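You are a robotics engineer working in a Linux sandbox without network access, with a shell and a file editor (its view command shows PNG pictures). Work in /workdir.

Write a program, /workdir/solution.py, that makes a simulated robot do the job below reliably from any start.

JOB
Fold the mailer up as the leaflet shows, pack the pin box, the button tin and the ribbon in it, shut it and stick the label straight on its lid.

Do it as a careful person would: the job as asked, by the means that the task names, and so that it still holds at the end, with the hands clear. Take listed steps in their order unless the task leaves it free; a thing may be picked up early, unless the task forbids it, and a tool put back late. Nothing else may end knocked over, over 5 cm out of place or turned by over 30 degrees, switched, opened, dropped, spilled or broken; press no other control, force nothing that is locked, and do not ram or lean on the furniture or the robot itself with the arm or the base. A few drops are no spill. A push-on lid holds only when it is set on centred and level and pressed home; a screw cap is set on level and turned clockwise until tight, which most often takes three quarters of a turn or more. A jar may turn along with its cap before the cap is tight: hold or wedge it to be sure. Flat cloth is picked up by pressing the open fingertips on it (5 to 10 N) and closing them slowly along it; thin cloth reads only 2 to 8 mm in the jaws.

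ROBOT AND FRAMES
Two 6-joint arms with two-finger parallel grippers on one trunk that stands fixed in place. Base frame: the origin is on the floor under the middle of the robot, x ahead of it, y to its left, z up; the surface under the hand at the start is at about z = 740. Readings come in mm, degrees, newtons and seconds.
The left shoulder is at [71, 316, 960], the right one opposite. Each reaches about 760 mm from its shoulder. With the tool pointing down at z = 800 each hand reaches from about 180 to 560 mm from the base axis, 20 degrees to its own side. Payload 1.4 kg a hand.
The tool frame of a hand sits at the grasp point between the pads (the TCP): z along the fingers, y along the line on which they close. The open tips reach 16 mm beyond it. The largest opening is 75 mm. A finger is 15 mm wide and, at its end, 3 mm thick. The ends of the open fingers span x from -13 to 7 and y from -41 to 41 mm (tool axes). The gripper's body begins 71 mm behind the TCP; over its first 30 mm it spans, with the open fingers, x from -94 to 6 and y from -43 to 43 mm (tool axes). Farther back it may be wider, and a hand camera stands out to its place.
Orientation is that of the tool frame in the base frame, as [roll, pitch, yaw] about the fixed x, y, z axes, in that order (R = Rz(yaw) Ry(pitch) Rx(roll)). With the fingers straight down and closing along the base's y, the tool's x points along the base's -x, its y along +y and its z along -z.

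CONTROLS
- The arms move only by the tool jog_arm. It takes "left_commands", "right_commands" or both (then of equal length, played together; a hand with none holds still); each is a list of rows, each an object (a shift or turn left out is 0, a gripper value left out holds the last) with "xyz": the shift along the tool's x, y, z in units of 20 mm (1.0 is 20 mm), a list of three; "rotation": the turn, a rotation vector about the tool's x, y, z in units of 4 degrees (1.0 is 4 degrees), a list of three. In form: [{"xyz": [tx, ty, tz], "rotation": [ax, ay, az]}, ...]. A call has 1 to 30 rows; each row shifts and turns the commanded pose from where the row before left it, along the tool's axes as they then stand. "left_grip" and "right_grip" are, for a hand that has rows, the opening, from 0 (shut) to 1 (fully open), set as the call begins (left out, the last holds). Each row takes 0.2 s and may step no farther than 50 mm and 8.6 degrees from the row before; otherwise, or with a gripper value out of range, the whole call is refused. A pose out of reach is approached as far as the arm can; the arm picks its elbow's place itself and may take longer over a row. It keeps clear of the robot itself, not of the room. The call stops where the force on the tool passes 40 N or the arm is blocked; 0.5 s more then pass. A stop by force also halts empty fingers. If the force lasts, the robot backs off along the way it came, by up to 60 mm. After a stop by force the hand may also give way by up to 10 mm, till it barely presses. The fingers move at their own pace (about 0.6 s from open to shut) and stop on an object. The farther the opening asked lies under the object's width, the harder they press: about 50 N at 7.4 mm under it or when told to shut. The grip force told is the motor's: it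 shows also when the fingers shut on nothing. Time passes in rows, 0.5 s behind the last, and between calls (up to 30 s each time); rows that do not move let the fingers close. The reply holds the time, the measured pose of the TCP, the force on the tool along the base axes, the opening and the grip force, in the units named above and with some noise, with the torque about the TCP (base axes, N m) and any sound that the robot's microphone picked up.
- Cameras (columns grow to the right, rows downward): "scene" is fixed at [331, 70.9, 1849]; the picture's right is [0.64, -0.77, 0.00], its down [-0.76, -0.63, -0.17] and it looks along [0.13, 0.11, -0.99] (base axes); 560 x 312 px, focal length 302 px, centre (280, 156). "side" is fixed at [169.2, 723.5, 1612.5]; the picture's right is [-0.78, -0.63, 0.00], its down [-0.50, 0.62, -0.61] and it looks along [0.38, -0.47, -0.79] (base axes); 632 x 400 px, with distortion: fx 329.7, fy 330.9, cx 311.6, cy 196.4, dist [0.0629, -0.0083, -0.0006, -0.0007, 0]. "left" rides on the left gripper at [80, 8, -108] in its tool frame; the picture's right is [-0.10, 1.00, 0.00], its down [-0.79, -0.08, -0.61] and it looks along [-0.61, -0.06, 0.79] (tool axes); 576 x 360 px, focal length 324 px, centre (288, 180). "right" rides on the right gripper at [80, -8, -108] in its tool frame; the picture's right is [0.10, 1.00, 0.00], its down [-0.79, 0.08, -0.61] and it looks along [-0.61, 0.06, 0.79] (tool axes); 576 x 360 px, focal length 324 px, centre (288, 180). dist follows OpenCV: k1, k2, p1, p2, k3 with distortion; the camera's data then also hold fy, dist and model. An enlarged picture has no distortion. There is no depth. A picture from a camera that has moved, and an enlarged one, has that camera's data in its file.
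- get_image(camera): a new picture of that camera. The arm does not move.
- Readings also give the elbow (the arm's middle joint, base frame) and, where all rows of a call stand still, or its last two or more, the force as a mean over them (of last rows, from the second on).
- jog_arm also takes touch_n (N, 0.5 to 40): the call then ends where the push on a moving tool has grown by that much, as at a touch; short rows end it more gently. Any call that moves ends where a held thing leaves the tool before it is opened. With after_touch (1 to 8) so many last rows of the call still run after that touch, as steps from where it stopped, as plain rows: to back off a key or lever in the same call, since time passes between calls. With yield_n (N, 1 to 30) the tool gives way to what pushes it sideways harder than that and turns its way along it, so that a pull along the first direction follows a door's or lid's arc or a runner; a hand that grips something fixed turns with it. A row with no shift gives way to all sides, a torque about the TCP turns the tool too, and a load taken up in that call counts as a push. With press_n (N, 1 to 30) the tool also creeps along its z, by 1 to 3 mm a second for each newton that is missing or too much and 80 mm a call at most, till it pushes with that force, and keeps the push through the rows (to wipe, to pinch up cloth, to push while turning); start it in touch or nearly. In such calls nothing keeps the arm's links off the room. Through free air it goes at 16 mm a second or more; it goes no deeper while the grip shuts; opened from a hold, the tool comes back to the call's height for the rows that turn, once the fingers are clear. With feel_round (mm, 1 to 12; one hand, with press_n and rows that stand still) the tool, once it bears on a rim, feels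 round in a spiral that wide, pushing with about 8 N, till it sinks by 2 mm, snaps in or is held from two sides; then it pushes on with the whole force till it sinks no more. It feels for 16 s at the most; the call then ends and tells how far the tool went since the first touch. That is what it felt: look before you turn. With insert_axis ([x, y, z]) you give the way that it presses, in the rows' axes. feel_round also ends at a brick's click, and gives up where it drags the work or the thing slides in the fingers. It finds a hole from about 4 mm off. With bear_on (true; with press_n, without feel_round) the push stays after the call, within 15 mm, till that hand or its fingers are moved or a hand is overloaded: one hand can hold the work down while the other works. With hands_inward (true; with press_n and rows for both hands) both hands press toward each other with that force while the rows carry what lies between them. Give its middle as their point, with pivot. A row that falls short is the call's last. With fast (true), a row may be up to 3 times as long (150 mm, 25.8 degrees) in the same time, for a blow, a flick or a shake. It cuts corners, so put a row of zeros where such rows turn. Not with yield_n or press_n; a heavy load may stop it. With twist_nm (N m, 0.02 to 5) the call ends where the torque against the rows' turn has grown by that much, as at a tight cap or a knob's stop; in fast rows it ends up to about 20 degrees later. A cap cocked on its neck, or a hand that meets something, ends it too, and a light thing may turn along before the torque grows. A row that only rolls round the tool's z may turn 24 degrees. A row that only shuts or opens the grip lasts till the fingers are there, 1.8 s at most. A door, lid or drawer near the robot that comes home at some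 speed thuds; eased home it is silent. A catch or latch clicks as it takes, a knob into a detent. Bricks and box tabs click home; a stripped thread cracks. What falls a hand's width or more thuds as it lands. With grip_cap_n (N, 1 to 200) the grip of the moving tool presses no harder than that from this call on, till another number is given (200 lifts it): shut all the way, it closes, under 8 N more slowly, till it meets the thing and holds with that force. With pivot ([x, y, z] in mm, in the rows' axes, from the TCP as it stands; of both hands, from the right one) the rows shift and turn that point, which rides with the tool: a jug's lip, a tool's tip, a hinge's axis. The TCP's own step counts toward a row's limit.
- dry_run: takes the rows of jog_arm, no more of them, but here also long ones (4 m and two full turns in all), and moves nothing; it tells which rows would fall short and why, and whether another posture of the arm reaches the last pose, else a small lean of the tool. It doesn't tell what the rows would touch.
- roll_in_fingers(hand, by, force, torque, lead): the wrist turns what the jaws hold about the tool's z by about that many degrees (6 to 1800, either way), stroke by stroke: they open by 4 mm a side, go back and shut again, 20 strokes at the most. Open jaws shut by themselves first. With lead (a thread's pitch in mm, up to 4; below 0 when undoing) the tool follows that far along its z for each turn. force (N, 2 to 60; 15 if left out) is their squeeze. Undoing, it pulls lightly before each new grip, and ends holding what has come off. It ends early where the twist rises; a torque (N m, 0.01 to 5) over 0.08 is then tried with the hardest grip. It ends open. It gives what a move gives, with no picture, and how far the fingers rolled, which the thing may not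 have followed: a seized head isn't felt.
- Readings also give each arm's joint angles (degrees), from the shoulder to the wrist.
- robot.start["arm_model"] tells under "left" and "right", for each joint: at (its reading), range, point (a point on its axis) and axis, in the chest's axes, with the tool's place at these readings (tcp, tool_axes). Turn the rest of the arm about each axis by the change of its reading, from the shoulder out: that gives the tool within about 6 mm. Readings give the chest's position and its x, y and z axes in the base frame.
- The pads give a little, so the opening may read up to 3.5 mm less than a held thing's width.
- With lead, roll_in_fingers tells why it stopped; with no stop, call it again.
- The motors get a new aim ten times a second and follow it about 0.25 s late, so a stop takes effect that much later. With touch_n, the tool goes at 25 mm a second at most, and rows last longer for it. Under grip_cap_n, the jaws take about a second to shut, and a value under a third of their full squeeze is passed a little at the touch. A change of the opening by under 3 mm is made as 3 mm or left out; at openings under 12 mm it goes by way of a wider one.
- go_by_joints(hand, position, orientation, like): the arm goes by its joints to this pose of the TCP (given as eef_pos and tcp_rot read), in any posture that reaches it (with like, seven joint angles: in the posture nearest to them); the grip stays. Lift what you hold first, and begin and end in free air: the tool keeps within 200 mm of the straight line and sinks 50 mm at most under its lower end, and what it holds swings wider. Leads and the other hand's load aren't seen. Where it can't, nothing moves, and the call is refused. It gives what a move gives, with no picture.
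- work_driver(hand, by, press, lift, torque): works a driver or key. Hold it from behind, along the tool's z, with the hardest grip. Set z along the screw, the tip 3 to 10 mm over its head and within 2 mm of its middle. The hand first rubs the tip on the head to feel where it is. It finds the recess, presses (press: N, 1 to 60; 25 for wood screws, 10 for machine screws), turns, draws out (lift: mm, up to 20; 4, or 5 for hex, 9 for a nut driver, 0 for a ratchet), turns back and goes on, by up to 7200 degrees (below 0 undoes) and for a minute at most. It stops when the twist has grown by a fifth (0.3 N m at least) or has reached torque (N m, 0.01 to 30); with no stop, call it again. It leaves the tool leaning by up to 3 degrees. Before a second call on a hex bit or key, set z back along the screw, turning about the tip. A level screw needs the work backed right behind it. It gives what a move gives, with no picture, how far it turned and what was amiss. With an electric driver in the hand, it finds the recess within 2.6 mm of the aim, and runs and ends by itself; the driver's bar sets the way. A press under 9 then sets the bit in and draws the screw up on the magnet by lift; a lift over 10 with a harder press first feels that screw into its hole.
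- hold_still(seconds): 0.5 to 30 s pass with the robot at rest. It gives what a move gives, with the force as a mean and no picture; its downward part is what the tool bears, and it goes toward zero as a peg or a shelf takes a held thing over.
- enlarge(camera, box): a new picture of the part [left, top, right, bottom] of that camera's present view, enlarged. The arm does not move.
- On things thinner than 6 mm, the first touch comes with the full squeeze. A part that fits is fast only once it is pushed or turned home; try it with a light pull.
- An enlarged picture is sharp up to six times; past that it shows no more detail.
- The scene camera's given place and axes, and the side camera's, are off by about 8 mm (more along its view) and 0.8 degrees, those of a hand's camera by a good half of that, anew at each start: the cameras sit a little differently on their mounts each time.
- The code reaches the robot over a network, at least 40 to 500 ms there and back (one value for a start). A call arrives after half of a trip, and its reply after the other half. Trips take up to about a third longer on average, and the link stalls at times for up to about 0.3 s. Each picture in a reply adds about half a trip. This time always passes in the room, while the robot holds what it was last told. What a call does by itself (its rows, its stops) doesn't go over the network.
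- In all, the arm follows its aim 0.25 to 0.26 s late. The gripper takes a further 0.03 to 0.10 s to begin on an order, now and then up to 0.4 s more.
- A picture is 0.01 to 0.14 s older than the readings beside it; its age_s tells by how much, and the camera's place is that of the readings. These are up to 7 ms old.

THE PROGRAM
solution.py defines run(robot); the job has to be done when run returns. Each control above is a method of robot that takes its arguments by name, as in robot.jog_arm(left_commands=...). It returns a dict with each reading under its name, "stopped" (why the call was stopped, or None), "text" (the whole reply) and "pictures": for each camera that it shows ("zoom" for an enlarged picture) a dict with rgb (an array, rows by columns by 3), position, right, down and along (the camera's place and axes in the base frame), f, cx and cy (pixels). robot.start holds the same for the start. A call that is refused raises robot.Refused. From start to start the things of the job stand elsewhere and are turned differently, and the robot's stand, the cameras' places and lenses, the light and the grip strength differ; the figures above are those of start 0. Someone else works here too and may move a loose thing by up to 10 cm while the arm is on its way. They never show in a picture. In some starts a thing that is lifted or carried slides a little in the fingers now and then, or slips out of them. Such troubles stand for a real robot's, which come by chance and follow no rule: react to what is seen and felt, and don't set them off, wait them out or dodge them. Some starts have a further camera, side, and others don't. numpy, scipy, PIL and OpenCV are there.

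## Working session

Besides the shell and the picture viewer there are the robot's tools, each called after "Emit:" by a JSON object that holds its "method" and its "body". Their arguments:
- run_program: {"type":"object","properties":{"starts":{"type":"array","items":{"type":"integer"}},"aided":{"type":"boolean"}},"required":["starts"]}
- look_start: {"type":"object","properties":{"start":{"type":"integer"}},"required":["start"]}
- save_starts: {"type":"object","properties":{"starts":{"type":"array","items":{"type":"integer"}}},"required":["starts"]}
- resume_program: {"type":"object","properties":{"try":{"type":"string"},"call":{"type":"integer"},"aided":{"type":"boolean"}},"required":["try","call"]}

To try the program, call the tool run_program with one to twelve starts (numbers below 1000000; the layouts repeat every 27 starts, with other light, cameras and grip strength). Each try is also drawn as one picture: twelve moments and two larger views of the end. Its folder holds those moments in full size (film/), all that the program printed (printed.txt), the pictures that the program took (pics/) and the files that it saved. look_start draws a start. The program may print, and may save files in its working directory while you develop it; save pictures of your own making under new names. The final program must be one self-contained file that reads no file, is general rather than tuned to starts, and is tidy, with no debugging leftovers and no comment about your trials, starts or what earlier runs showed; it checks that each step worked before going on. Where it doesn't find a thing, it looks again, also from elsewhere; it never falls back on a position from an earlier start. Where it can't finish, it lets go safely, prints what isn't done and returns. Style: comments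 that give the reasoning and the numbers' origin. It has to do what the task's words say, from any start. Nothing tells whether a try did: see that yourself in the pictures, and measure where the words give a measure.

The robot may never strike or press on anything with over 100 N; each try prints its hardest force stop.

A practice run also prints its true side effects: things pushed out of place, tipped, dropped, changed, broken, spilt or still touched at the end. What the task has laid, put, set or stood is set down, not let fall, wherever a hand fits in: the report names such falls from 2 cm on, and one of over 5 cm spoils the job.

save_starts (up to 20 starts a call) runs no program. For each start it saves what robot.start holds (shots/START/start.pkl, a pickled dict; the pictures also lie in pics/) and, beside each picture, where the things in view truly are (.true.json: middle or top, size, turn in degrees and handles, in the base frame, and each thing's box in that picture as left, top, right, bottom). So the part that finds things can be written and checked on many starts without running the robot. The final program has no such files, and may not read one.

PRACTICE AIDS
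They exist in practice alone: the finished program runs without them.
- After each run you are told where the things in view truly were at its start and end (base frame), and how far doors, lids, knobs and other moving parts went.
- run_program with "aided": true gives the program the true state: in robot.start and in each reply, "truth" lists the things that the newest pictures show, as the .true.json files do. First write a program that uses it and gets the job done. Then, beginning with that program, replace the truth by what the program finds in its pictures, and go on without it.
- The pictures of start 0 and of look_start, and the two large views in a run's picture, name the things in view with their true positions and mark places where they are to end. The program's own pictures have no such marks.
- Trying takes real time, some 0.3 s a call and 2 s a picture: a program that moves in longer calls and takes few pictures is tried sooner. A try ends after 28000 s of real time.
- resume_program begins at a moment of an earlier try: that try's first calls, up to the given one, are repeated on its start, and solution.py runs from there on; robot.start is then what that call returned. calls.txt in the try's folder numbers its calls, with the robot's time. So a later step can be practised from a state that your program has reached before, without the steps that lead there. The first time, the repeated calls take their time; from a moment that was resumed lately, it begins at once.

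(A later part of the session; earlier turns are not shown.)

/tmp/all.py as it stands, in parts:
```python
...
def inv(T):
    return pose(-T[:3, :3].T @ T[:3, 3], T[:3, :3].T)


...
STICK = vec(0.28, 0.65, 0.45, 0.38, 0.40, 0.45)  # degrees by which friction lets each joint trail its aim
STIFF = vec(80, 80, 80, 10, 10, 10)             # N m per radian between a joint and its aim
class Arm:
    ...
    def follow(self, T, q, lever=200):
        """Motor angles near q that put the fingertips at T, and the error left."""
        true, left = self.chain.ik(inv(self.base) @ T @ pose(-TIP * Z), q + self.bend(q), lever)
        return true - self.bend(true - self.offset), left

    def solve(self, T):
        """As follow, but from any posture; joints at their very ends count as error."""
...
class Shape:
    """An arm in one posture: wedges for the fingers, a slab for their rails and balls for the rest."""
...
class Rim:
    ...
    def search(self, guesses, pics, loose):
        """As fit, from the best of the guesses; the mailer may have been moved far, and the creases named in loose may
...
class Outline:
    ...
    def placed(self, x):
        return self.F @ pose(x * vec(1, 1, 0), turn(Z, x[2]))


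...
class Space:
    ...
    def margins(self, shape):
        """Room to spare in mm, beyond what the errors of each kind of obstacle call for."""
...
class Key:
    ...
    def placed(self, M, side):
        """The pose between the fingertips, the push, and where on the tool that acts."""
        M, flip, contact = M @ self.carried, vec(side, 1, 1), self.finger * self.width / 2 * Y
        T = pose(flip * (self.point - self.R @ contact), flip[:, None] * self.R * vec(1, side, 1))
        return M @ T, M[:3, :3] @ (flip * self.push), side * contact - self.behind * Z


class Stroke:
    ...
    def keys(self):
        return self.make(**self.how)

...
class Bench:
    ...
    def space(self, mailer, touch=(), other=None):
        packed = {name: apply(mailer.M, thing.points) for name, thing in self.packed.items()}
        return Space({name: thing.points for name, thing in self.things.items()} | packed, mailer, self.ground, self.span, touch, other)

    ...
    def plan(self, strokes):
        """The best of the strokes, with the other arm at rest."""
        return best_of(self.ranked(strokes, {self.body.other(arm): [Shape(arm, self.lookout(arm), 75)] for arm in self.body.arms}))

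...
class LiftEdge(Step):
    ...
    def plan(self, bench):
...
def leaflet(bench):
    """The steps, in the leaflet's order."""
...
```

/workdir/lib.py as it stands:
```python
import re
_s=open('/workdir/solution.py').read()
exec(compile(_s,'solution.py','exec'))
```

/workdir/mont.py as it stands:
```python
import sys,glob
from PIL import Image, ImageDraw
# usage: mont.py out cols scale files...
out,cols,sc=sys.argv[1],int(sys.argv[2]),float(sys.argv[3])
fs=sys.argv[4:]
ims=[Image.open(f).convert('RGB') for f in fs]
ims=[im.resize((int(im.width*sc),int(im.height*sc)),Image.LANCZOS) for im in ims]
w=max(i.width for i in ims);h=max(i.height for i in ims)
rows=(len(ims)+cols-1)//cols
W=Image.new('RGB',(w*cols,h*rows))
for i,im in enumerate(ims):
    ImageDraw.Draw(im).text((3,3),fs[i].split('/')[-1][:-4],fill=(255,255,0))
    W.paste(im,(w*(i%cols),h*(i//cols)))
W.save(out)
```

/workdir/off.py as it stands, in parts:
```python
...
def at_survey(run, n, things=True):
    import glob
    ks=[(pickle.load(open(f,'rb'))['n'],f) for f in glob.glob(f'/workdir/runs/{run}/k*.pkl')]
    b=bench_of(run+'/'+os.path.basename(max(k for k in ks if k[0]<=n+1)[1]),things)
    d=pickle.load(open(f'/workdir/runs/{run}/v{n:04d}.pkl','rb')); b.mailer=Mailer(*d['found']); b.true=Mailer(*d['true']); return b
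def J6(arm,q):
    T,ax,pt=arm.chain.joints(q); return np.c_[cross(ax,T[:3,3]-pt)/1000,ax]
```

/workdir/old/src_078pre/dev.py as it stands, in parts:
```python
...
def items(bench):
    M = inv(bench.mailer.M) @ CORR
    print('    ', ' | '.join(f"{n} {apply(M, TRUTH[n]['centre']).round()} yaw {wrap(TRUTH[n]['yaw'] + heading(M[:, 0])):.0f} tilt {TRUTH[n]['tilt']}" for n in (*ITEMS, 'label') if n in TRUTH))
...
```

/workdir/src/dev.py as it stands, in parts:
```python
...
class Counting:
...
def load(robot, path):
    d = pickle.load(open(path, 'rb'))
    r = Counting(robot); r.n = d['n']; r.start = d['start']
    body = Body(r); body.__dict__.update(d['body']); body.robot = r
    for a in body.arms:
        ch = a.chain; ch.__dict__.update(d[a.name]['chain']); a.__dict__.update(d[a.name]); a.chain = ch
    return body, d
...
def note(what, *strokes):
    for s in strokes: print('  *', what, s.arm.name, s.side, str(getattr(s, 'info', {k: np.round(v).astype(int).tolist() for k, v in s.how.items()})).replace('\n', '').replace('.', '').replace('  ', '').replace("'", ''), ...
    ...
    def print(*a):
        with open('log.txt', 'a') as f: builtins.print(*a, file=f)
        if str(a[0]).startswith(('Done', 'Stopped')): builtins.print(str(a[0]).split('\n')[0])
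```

```bash
cd /workdir && cat > t.py <<'E'
from off import *
import glob
for run,n in (('088_start299',280),('084_start101',max(int(f[-8:-4]) for f in glob.glob('runs/084_start101/v*.pkl') if int(f[-8:-4])<341))):
    b=at_survey(run,n); st=leaflet(b)[3]; sc,s=st.plan(b); note(f'{sc:.1f}',s); a=s.arm; q=None
    for key in s.keys[:4]:
        T=key.placed(b.mailer.M,s.side)[0]; q,_=a.solve(T) if q is None else a.follow(T,q)
        Ji=np.linalg.inv(J6(a,q))
        print(q,T[:3,3],'fricN',np.linalg.norm(np.abs(Ji[:3])@(STIFF*np.radians(STICK))).round(),{k:round(v) for k,v in b.space(b.mailer,s.touch).margins(Shape(a,q,key.width)).items()})
E
python3 t.py; ./pv 2 1 088_start299/283 088_start299/284; grep -A3 "^285" runs/088_start299/calls.txt | head -1; grep "(285)" runs/088_start299/log.txt; grep -hE "(pin box|button tin|ribbon) (scene|left|right)" runs/088*/log.txt | python3 -c "
import sys,re,collections
d=collections.defaultdict(list)
for l in sys.stdin:
    m=re.search(r'\) (.*) (scene|left|right) ([-\d.]+) at \[(.*?)\].*err \[(.*?)\]',l)
    if m:
        e=[float(x) for x in m[5].split()]; z=m[4].split()[-1]
        d[m[1],m[2]=='scene',z,max(map(abs,e))<7].append(float(m[3]))
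for k in sorted(d): v=sorted(d[k]); print(k,len(v),v[0],v[len(v)//2],v[-1])"
```

```text
  * 10.4 right 1 (32, 1, array([[ 34, 142], [ 14, -49]])) reach:7 trunk:5 card:4 aimtrunk:3
[  -0.2   35.7  166.2  -57.1   32.  -113.2] [ 334.8 -171.1  764.7] fricN 12.0 {'trunk': 20, 'table': 13, 'walls': 289, 'things': 128, 'card': 45, 'touched': 100}
[ 12.9  41.7 166.8 -75.7  40.8 -97.8] [ 334.8 -129.1  763.3] fricN 12.0 {'trunk': 5, 'table': 11, 'walls': 294, 'things': 131, 'card': 39, 'touched': 65}
[ 12.5  39.7 165.1 -71.8  40.5 -98.1] [ 343.1 -128.2  765.7] fricN 11.0 {'trunk': 11, 'table': 27, 'walls': 294, 'things': 123, 'card': 38, 'touched': 63}
[ 11.   37.6 163.8 -69.   37.7 -87.2] [ 345.6 -128.7  767.9] fricN 10.0 {'trunk': 18, 'table': 27, 'walls': 294, 'things': 127, 'card': 34, 'touched': 63}
  * 16.8 right 1 (56, -1, array([[7, 115], [ 59, -10]])) reach:3 things:8 aim:8
[ 40.3  32.7 134.6 -43.9  85.9  31.7] [385.2  24.2 780.3] fricN 7.0 {'trunk': 50, 'table': 34, 'walls': 178, 'things': 16, 'card': 41, 'touched': 94}
[ 45.9  39.1 131.8 -47.6  90.5  35. ] [370.1  55.2 756.4] fricN 7.0 {'trunk': 42, 'table': 11, 'walls': 180, 'things': 37, 'card': 44, 'touched': 69}
[ 47.   38.2 130.3 -45.3  91.4  35.7] [369.2  64.3 763. ] fricN 7.0 {'trunk': 41, 'table': 22, 'walls': 180, 'things': 47, 'card': 70, 'touched': 68}
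[ 39.8  41.6 129.3 -47.2  76.3  51.3] [373.7  60.6 763.6] fricN 7.0 {'trunk': 49, 'table': 30, 'walls': 178, 'things': 12, 'card': 56, 'touched': 66}
285 535.2 s jog_arm
   (285) stopped in row 3 (right hand): the force on the tool passed its limit at 40 N (the readings are from after the stop); the commanded pose is now the measured one
('button tin', False, '748.', False) 2 0.07 0.72 0.72
('button tin', False, '748.', True) 5 0.65 0.67 0.69
('button tin', True, '743.', False) 5 0.13 0.14 0.15
('button tin', True, '743.', True) 12 0.48 0.64 0.68
('button tin', True, '748.', False) 1 0.05 0.05 0.05
('button tin', True, '748.', True) 26 0.45 0.64 0.67
('pin box', False, '740.', False) 29 0.07 0.2 0.34
('pin box', False, '740.', True) 1 0.83 0.83 0.83
('pin box', False, '748.', False) 20 0.0 0.05 0.26
('pin box', False, '748.', True) 11 0.25 0.78 0.84
('pin box', True, '740.', False) 10 0.21 0.22 0.25
('pin box', True, '740.', True) 1 0.7 0.7 0.7
('pin box', True, '743.', False) 10 0.39 0.47 0.57
('pin box', True, '743.', True) 16 0.44 0.55 0.75
('pin box', True, '748.', False) 22 0.21 0.27 0.28
('pin box', True, '748.', True) 25 0.27 0.74 0.84
('ribbon', False, '740.', False) 1 0.53 0.53 0.53
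('ribbon', False, '748.', False) 2 0.6 0.66 0.66
('ribbon', False, '748.', True) 3 0.79 0.79 0.82
('ribbon', True, '740.', False) 6 0.31 0.48 0.48
('ribbon', True, '740.', True) 3 0.82 0.82 0.82
('ribbon', True, '743.', False) 4 0.34 0.35 0.49
('ribbon', True, '743.', True) 8 0.29 0.67 0.69
('ribbon', True, '748.', False) 3 0.13 0.4 0.44
('ribbon', True, '748.', True) 28 0.78 0.84 0.84
```

View /workdir/m1.png

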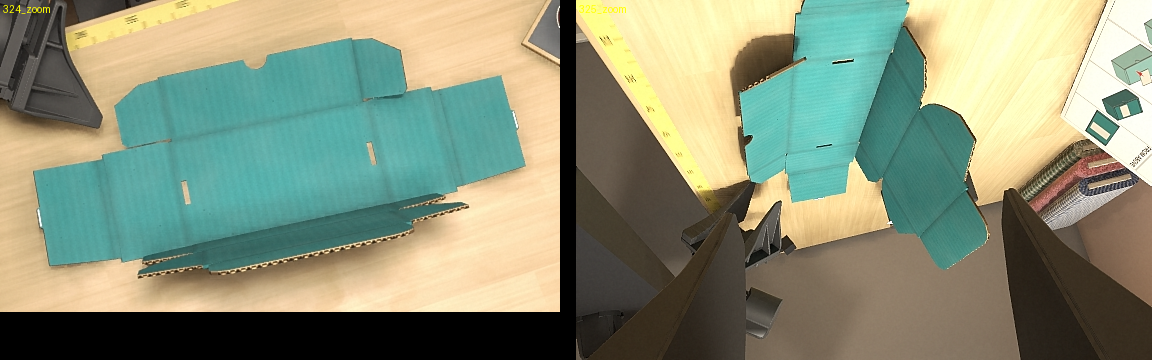

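```bash
cd /workdir && X='[rl][fb]e|[RL][OTI]' W=130 ./lf 088_start301 "pack the button tin #0" "pack the ribbon" | head -14; sed -n '/    def find/,/nowhere/p' src/work.py; sed -n '/^class Mailer/,$p' src/box.py; grep -n "grid\|self.points\|cloud" src/box.py | head; python3 mont.py m1.png 3 0.9 runs/088_start310/film/{09,10,11}*.png
```

```text
== pack the button tin #0 call 943
 * 2 left 1 {place: [-47, -4], tilt: 0, roll: 0} card:3
 * 0 left 1 {turned: 105, tilt: 33} 
 (950) button tin left 0.07 at [437 471 748] by [-18 -2 0 ] err [-10 45] 0.0
 TROUBLE the button tin was moved
 <956> 0.30 at [426 87] -90 | F=91 B=89
 (957) pin box scene 0.45 at [421 38 743] by [-0 0 -1 ] err [1 -0] 1.2
 (959) button tin scene 0.05 at [467 461 748] by [11 -11 0 ] err [19 36] 0.0
 (961) button tin scene 0.62 at [447 425 748] by [-3 -3 0 ] err [-0 0] 0.0
 (962) ribbon scene 0.83 at [472 322 748] by [0 0 0] err [-0 -0] -0.0
== pack the button tin #0 call 962
 * 2 left 1 {place: [-47, -4], tilt: 0, roll: 0} card:3
 * 0 left 1 {turned: 105, tilt: 33} 
 (965) button tin left 0.69 at [449 422 748] by [1 -3 0 ] err [1 -3] 0.0
    def find(self, name, likely=None):
        """A thing's pose: where it is likely to be, or else anywhere on the table."""
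        def places(camera):
            if likely is not None:
                yield likely
            whole = Outline(name, self.body.look(camera), self.standing(name, on_table(520, 0, 0)))
            yield from map(whole.placed, whole.candidates(350, 750))

        if likely is not None:
            self.uncover(likely[:3, 3])
        for camera in self.viewpoints():
            for T in places(camera):
                T = self.inspect(name, camera, self.standing(name, T))
                if T is not None:
                    return T
        raise Trouble(f'the {name} is nowhere to be seen')
class Mailer:
    """Where the mailer stands (M) and how far each crease is folded, in degrees.

    The floor's angle is that by which the lid's weight has tipped it up about its back edge."""

    def __init__(self, M, angles=None):
        self.M, self.angles = M, dict(dict.fromkeys(PANELS, 0.0), **(angles or {}))
        self.frames = {}
        for name, panel in PANELS.items():
            self.frames[name] = self.frames.get(panel.parent, M) @ about(panel.hinge, panel.axis, self.angles[name])

    def folded(self, angles, side=1):
        return Mailer(self.M, {**self.angles, **{on_side(name, side): deg for name, deg in angles.items()}}) if angles else self

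    def carried(self, D):
        return self if np.array_equal(D, np.eye(4)) else Mailer(self.M @ D, self.angles)

    def points(self, names):
        return np.vstack([np.empty((0, 3))] + [apply(self.frames[n], PANELS[n].points) for n in names])
19:        grid = [(u, v, CARD / 2) for u in np.arange(lo[0] + 6, hi[0], 8) for v in np.arange(lo[1] + 6, hi[1], 8)
21:        self.points = np.vstack(rim + [np.reshape(grid, (-1, 3))])
```

View /workdir/m1.png

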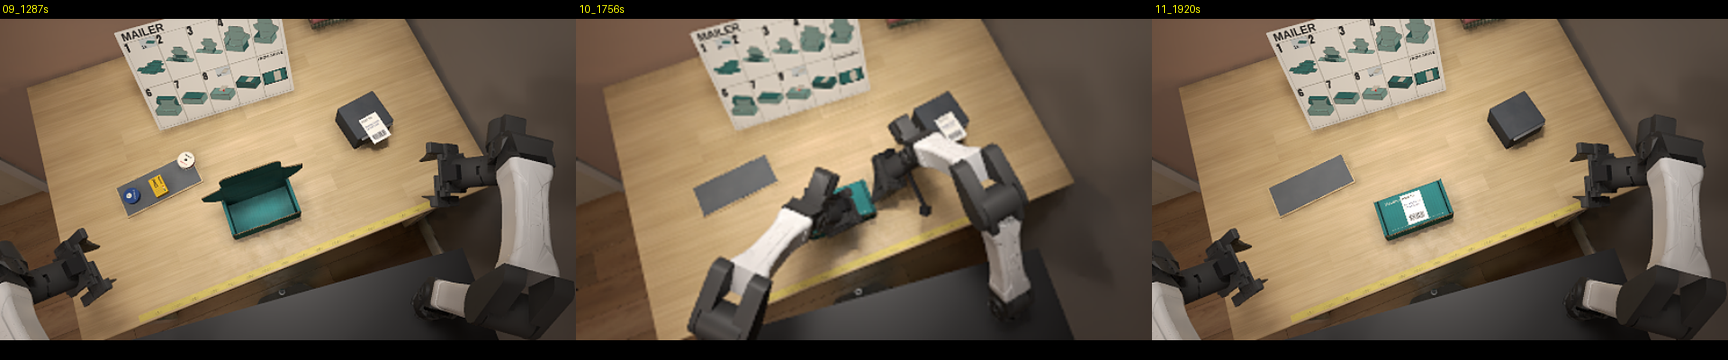

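```bash
cd /workdir && X='[rl][fb]e|[RL][OTI]' W=120 ./lf 088_start310 "calibrated" "fold in the right back" | grep -v "^ \[" | head -50; cat > t.py <<'E'
from off import *
import glob
ims=[]
for f in sorted(glob.glob('runs/088_start310/v*.pkl')):
    d=pickle.load(open(f,'rb')); n=int(f[-8:-4])
    if len(d['pics'])<3 or n>650: continue
    ims.append(n)
print(ims)
E
python3 t.py; python3 mont.py m1.png 3 0.9 runs/088_start310/film/{03,04,05,06,07,08}*.png
```

```text
calibrated True [366 -18] -97 0.92
scene 0.86 [0 -7 -5] corr [1 2 0 ] 0.39
 (67) label scene 0.88 at [540 -342 815] by [0 0 0] err [0 0] -0.6
 (69) pin box scene 0.82 at [522 279 748] by [-0 0 0 ] err [0 0] 0.3
 (71) button tin scene 0.65 at [527 357 748] by [-0 -0 0 ] err [-0 -0] 0.0
 (73) ribbon scene 0.84 at [518 201 748] by [0 -0 0 ] err [0 -0] -0.0
 (74) board scene 0.44 at [522 279 740] by [-0 0 0 ] err [0 0] 0.2
== lift the right back ear #0 call 75
 * 6 left 1 {deg: 60, tilt: 24} 
 <96> 0.69 at [379 39] -99 |
 <99> 0.63 at [379 39] -99 |
== fold up the back wall #0 call 99
 * 24 right 1 (24, 1, ([[0, 80], [55, 28]])) table:7 card:4
 <120> 0.57 at [383 50] -101 | B=40
== fold up the back wall #1 call 120
 here inf free 5 best 6 after 2
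 * move [365 80] -90 x1 left 1 {u: 124, toward: 180, tilt: 0} 
 <137> 0.57 at [377 71] -96 | B=39
 here 21 free 5 best 6 after 2
 * move [365 80] -90 x1 left 1 {u: 124, toward: 180, tilt: 0} 
 <155> 0.58 at [374 73] -95 | B=39
 * 6 right 1 (56, -1, ([[52, 160], [1, -62]])) reach:4 table:5 card:7 aimtrunk:4 aim:6
 <176> 0.66 at [369 70] -90 | B=87
== lift the right inner wall #0 call 177
 here 22 free 6 best 5 after 0
 * move [395 0] -90 x1 left 1 {u: -124, toward: 0, tilt: 0} card:10
 <196> 0.67 at [390 11] -92 | B=84
 * 5 right 1 {deg: 50, tilt: 16} card:7 aimtrunk:6
 <216> 0.66 at [390 10] -91 | B=84
== lift the left inner wall #0 call 217
 * 5 left -1 {deg: 50, tilt: 16} card:7
 <238> 0.67 at [390 11] -91 | B=84
== lift the right front ear #0 call 239
 * 3 left 1 {deg: 60, tilt: 0} aimtrunk:2
 <263> 0.67 at [393 17] -93 | B=83
== fold up the front wall #0 call 263
 * 33 right 1 (16, -1, ([[14, 48], [44, 51]])) trunk:8 card:4 aimtrunk:5
 <281> 0.59 at [411 16] -98 | F=19(16) B=81
== fold up the front wall #1 call 281
 * 12 right 1 (32, 1, ([[31, 134], [45, -37]])) table:8 card:3 aimtrunk:8
 <299> 0.59 at [368 38] -77 | F=77 B=80
 <303> 0.62 at [368 38] -77 | F=78 B=80
== fold up the back wall #0 call 304
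 * 0 right 1 (56, -1, ([[80, 160], [-3, -52]])) 
 <325> 0.62 at [345 18] -59 | F=75 B=89
 <328> 0.59 at [345 18] -59 | F=75 B=89
== fold in the right front ear #0 call 329
 here 9 free 3 best 3 after 0
 * move [395 0] -90 x1 right 1 {u: 55, tilt: 34} 
 <348> 0.59 at [396 1] -90 | F=75 B=88
[96, 99, 120, 137, 155, 176, 196, 216, 238, 263, 281, 299, 303, 325, 328, 348, 381, 418, 452, 489, 524, 556, 604, 650]
```

View /workdir/m1.png

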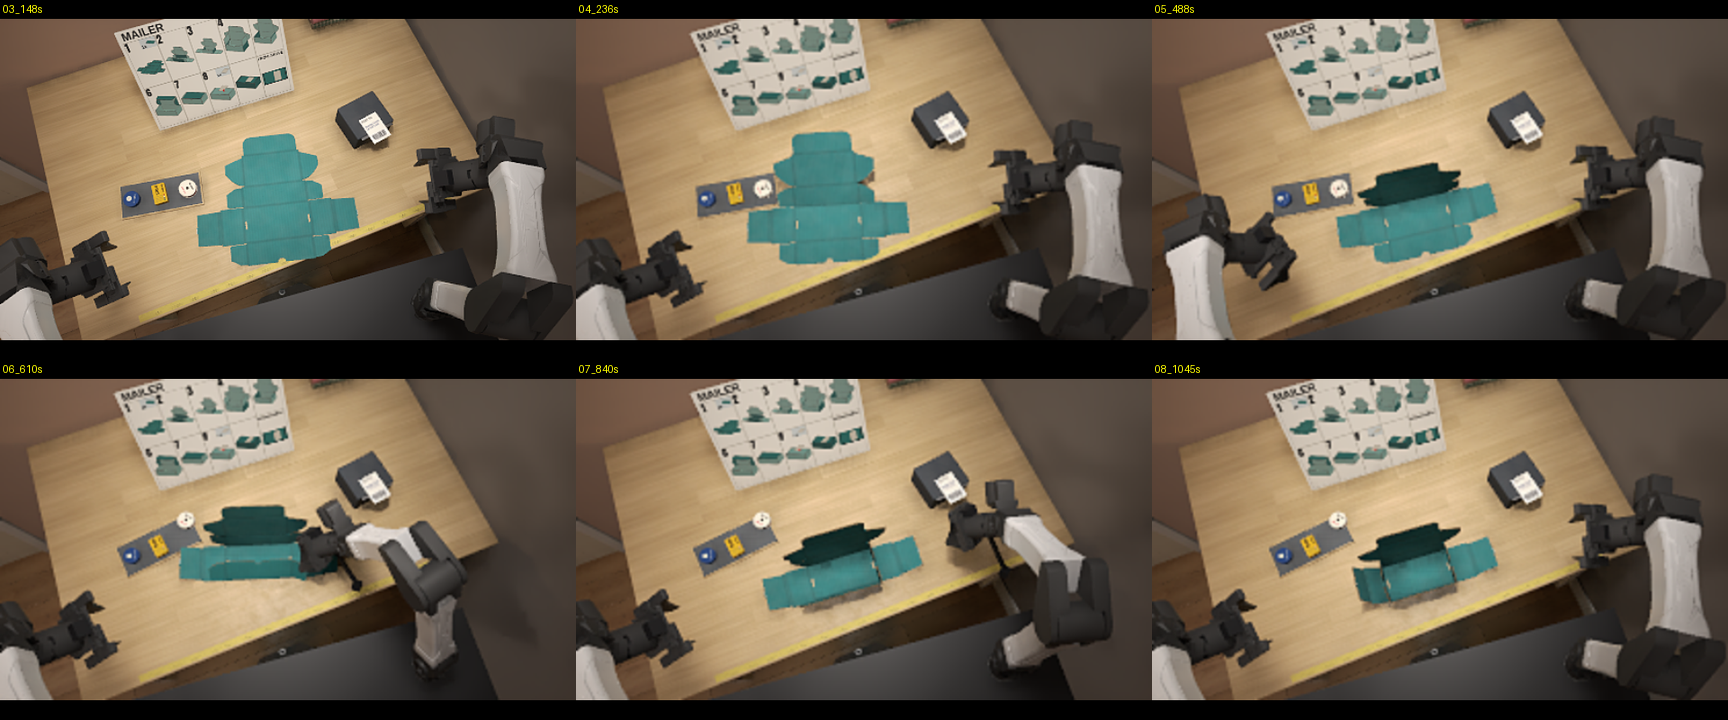

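```bash
cd /workdir && wc -l src/*.py
```

```text
   219 src/arm.py
   169 src/base.py
    65 src/box.py
   106 src/cal.py
   117 src/dev.py
    94 src/find.py
   134 src/fit.py
   357 src/fold.py
   140 src/label.py
   140 src/lid.py
    38 src/main.py
   166 src/move.py
   157 src/pack.py
    94 src/plan.py
   220 src/see.py
    67 src/shape.py
   405 src/work.py
  2688 total
```

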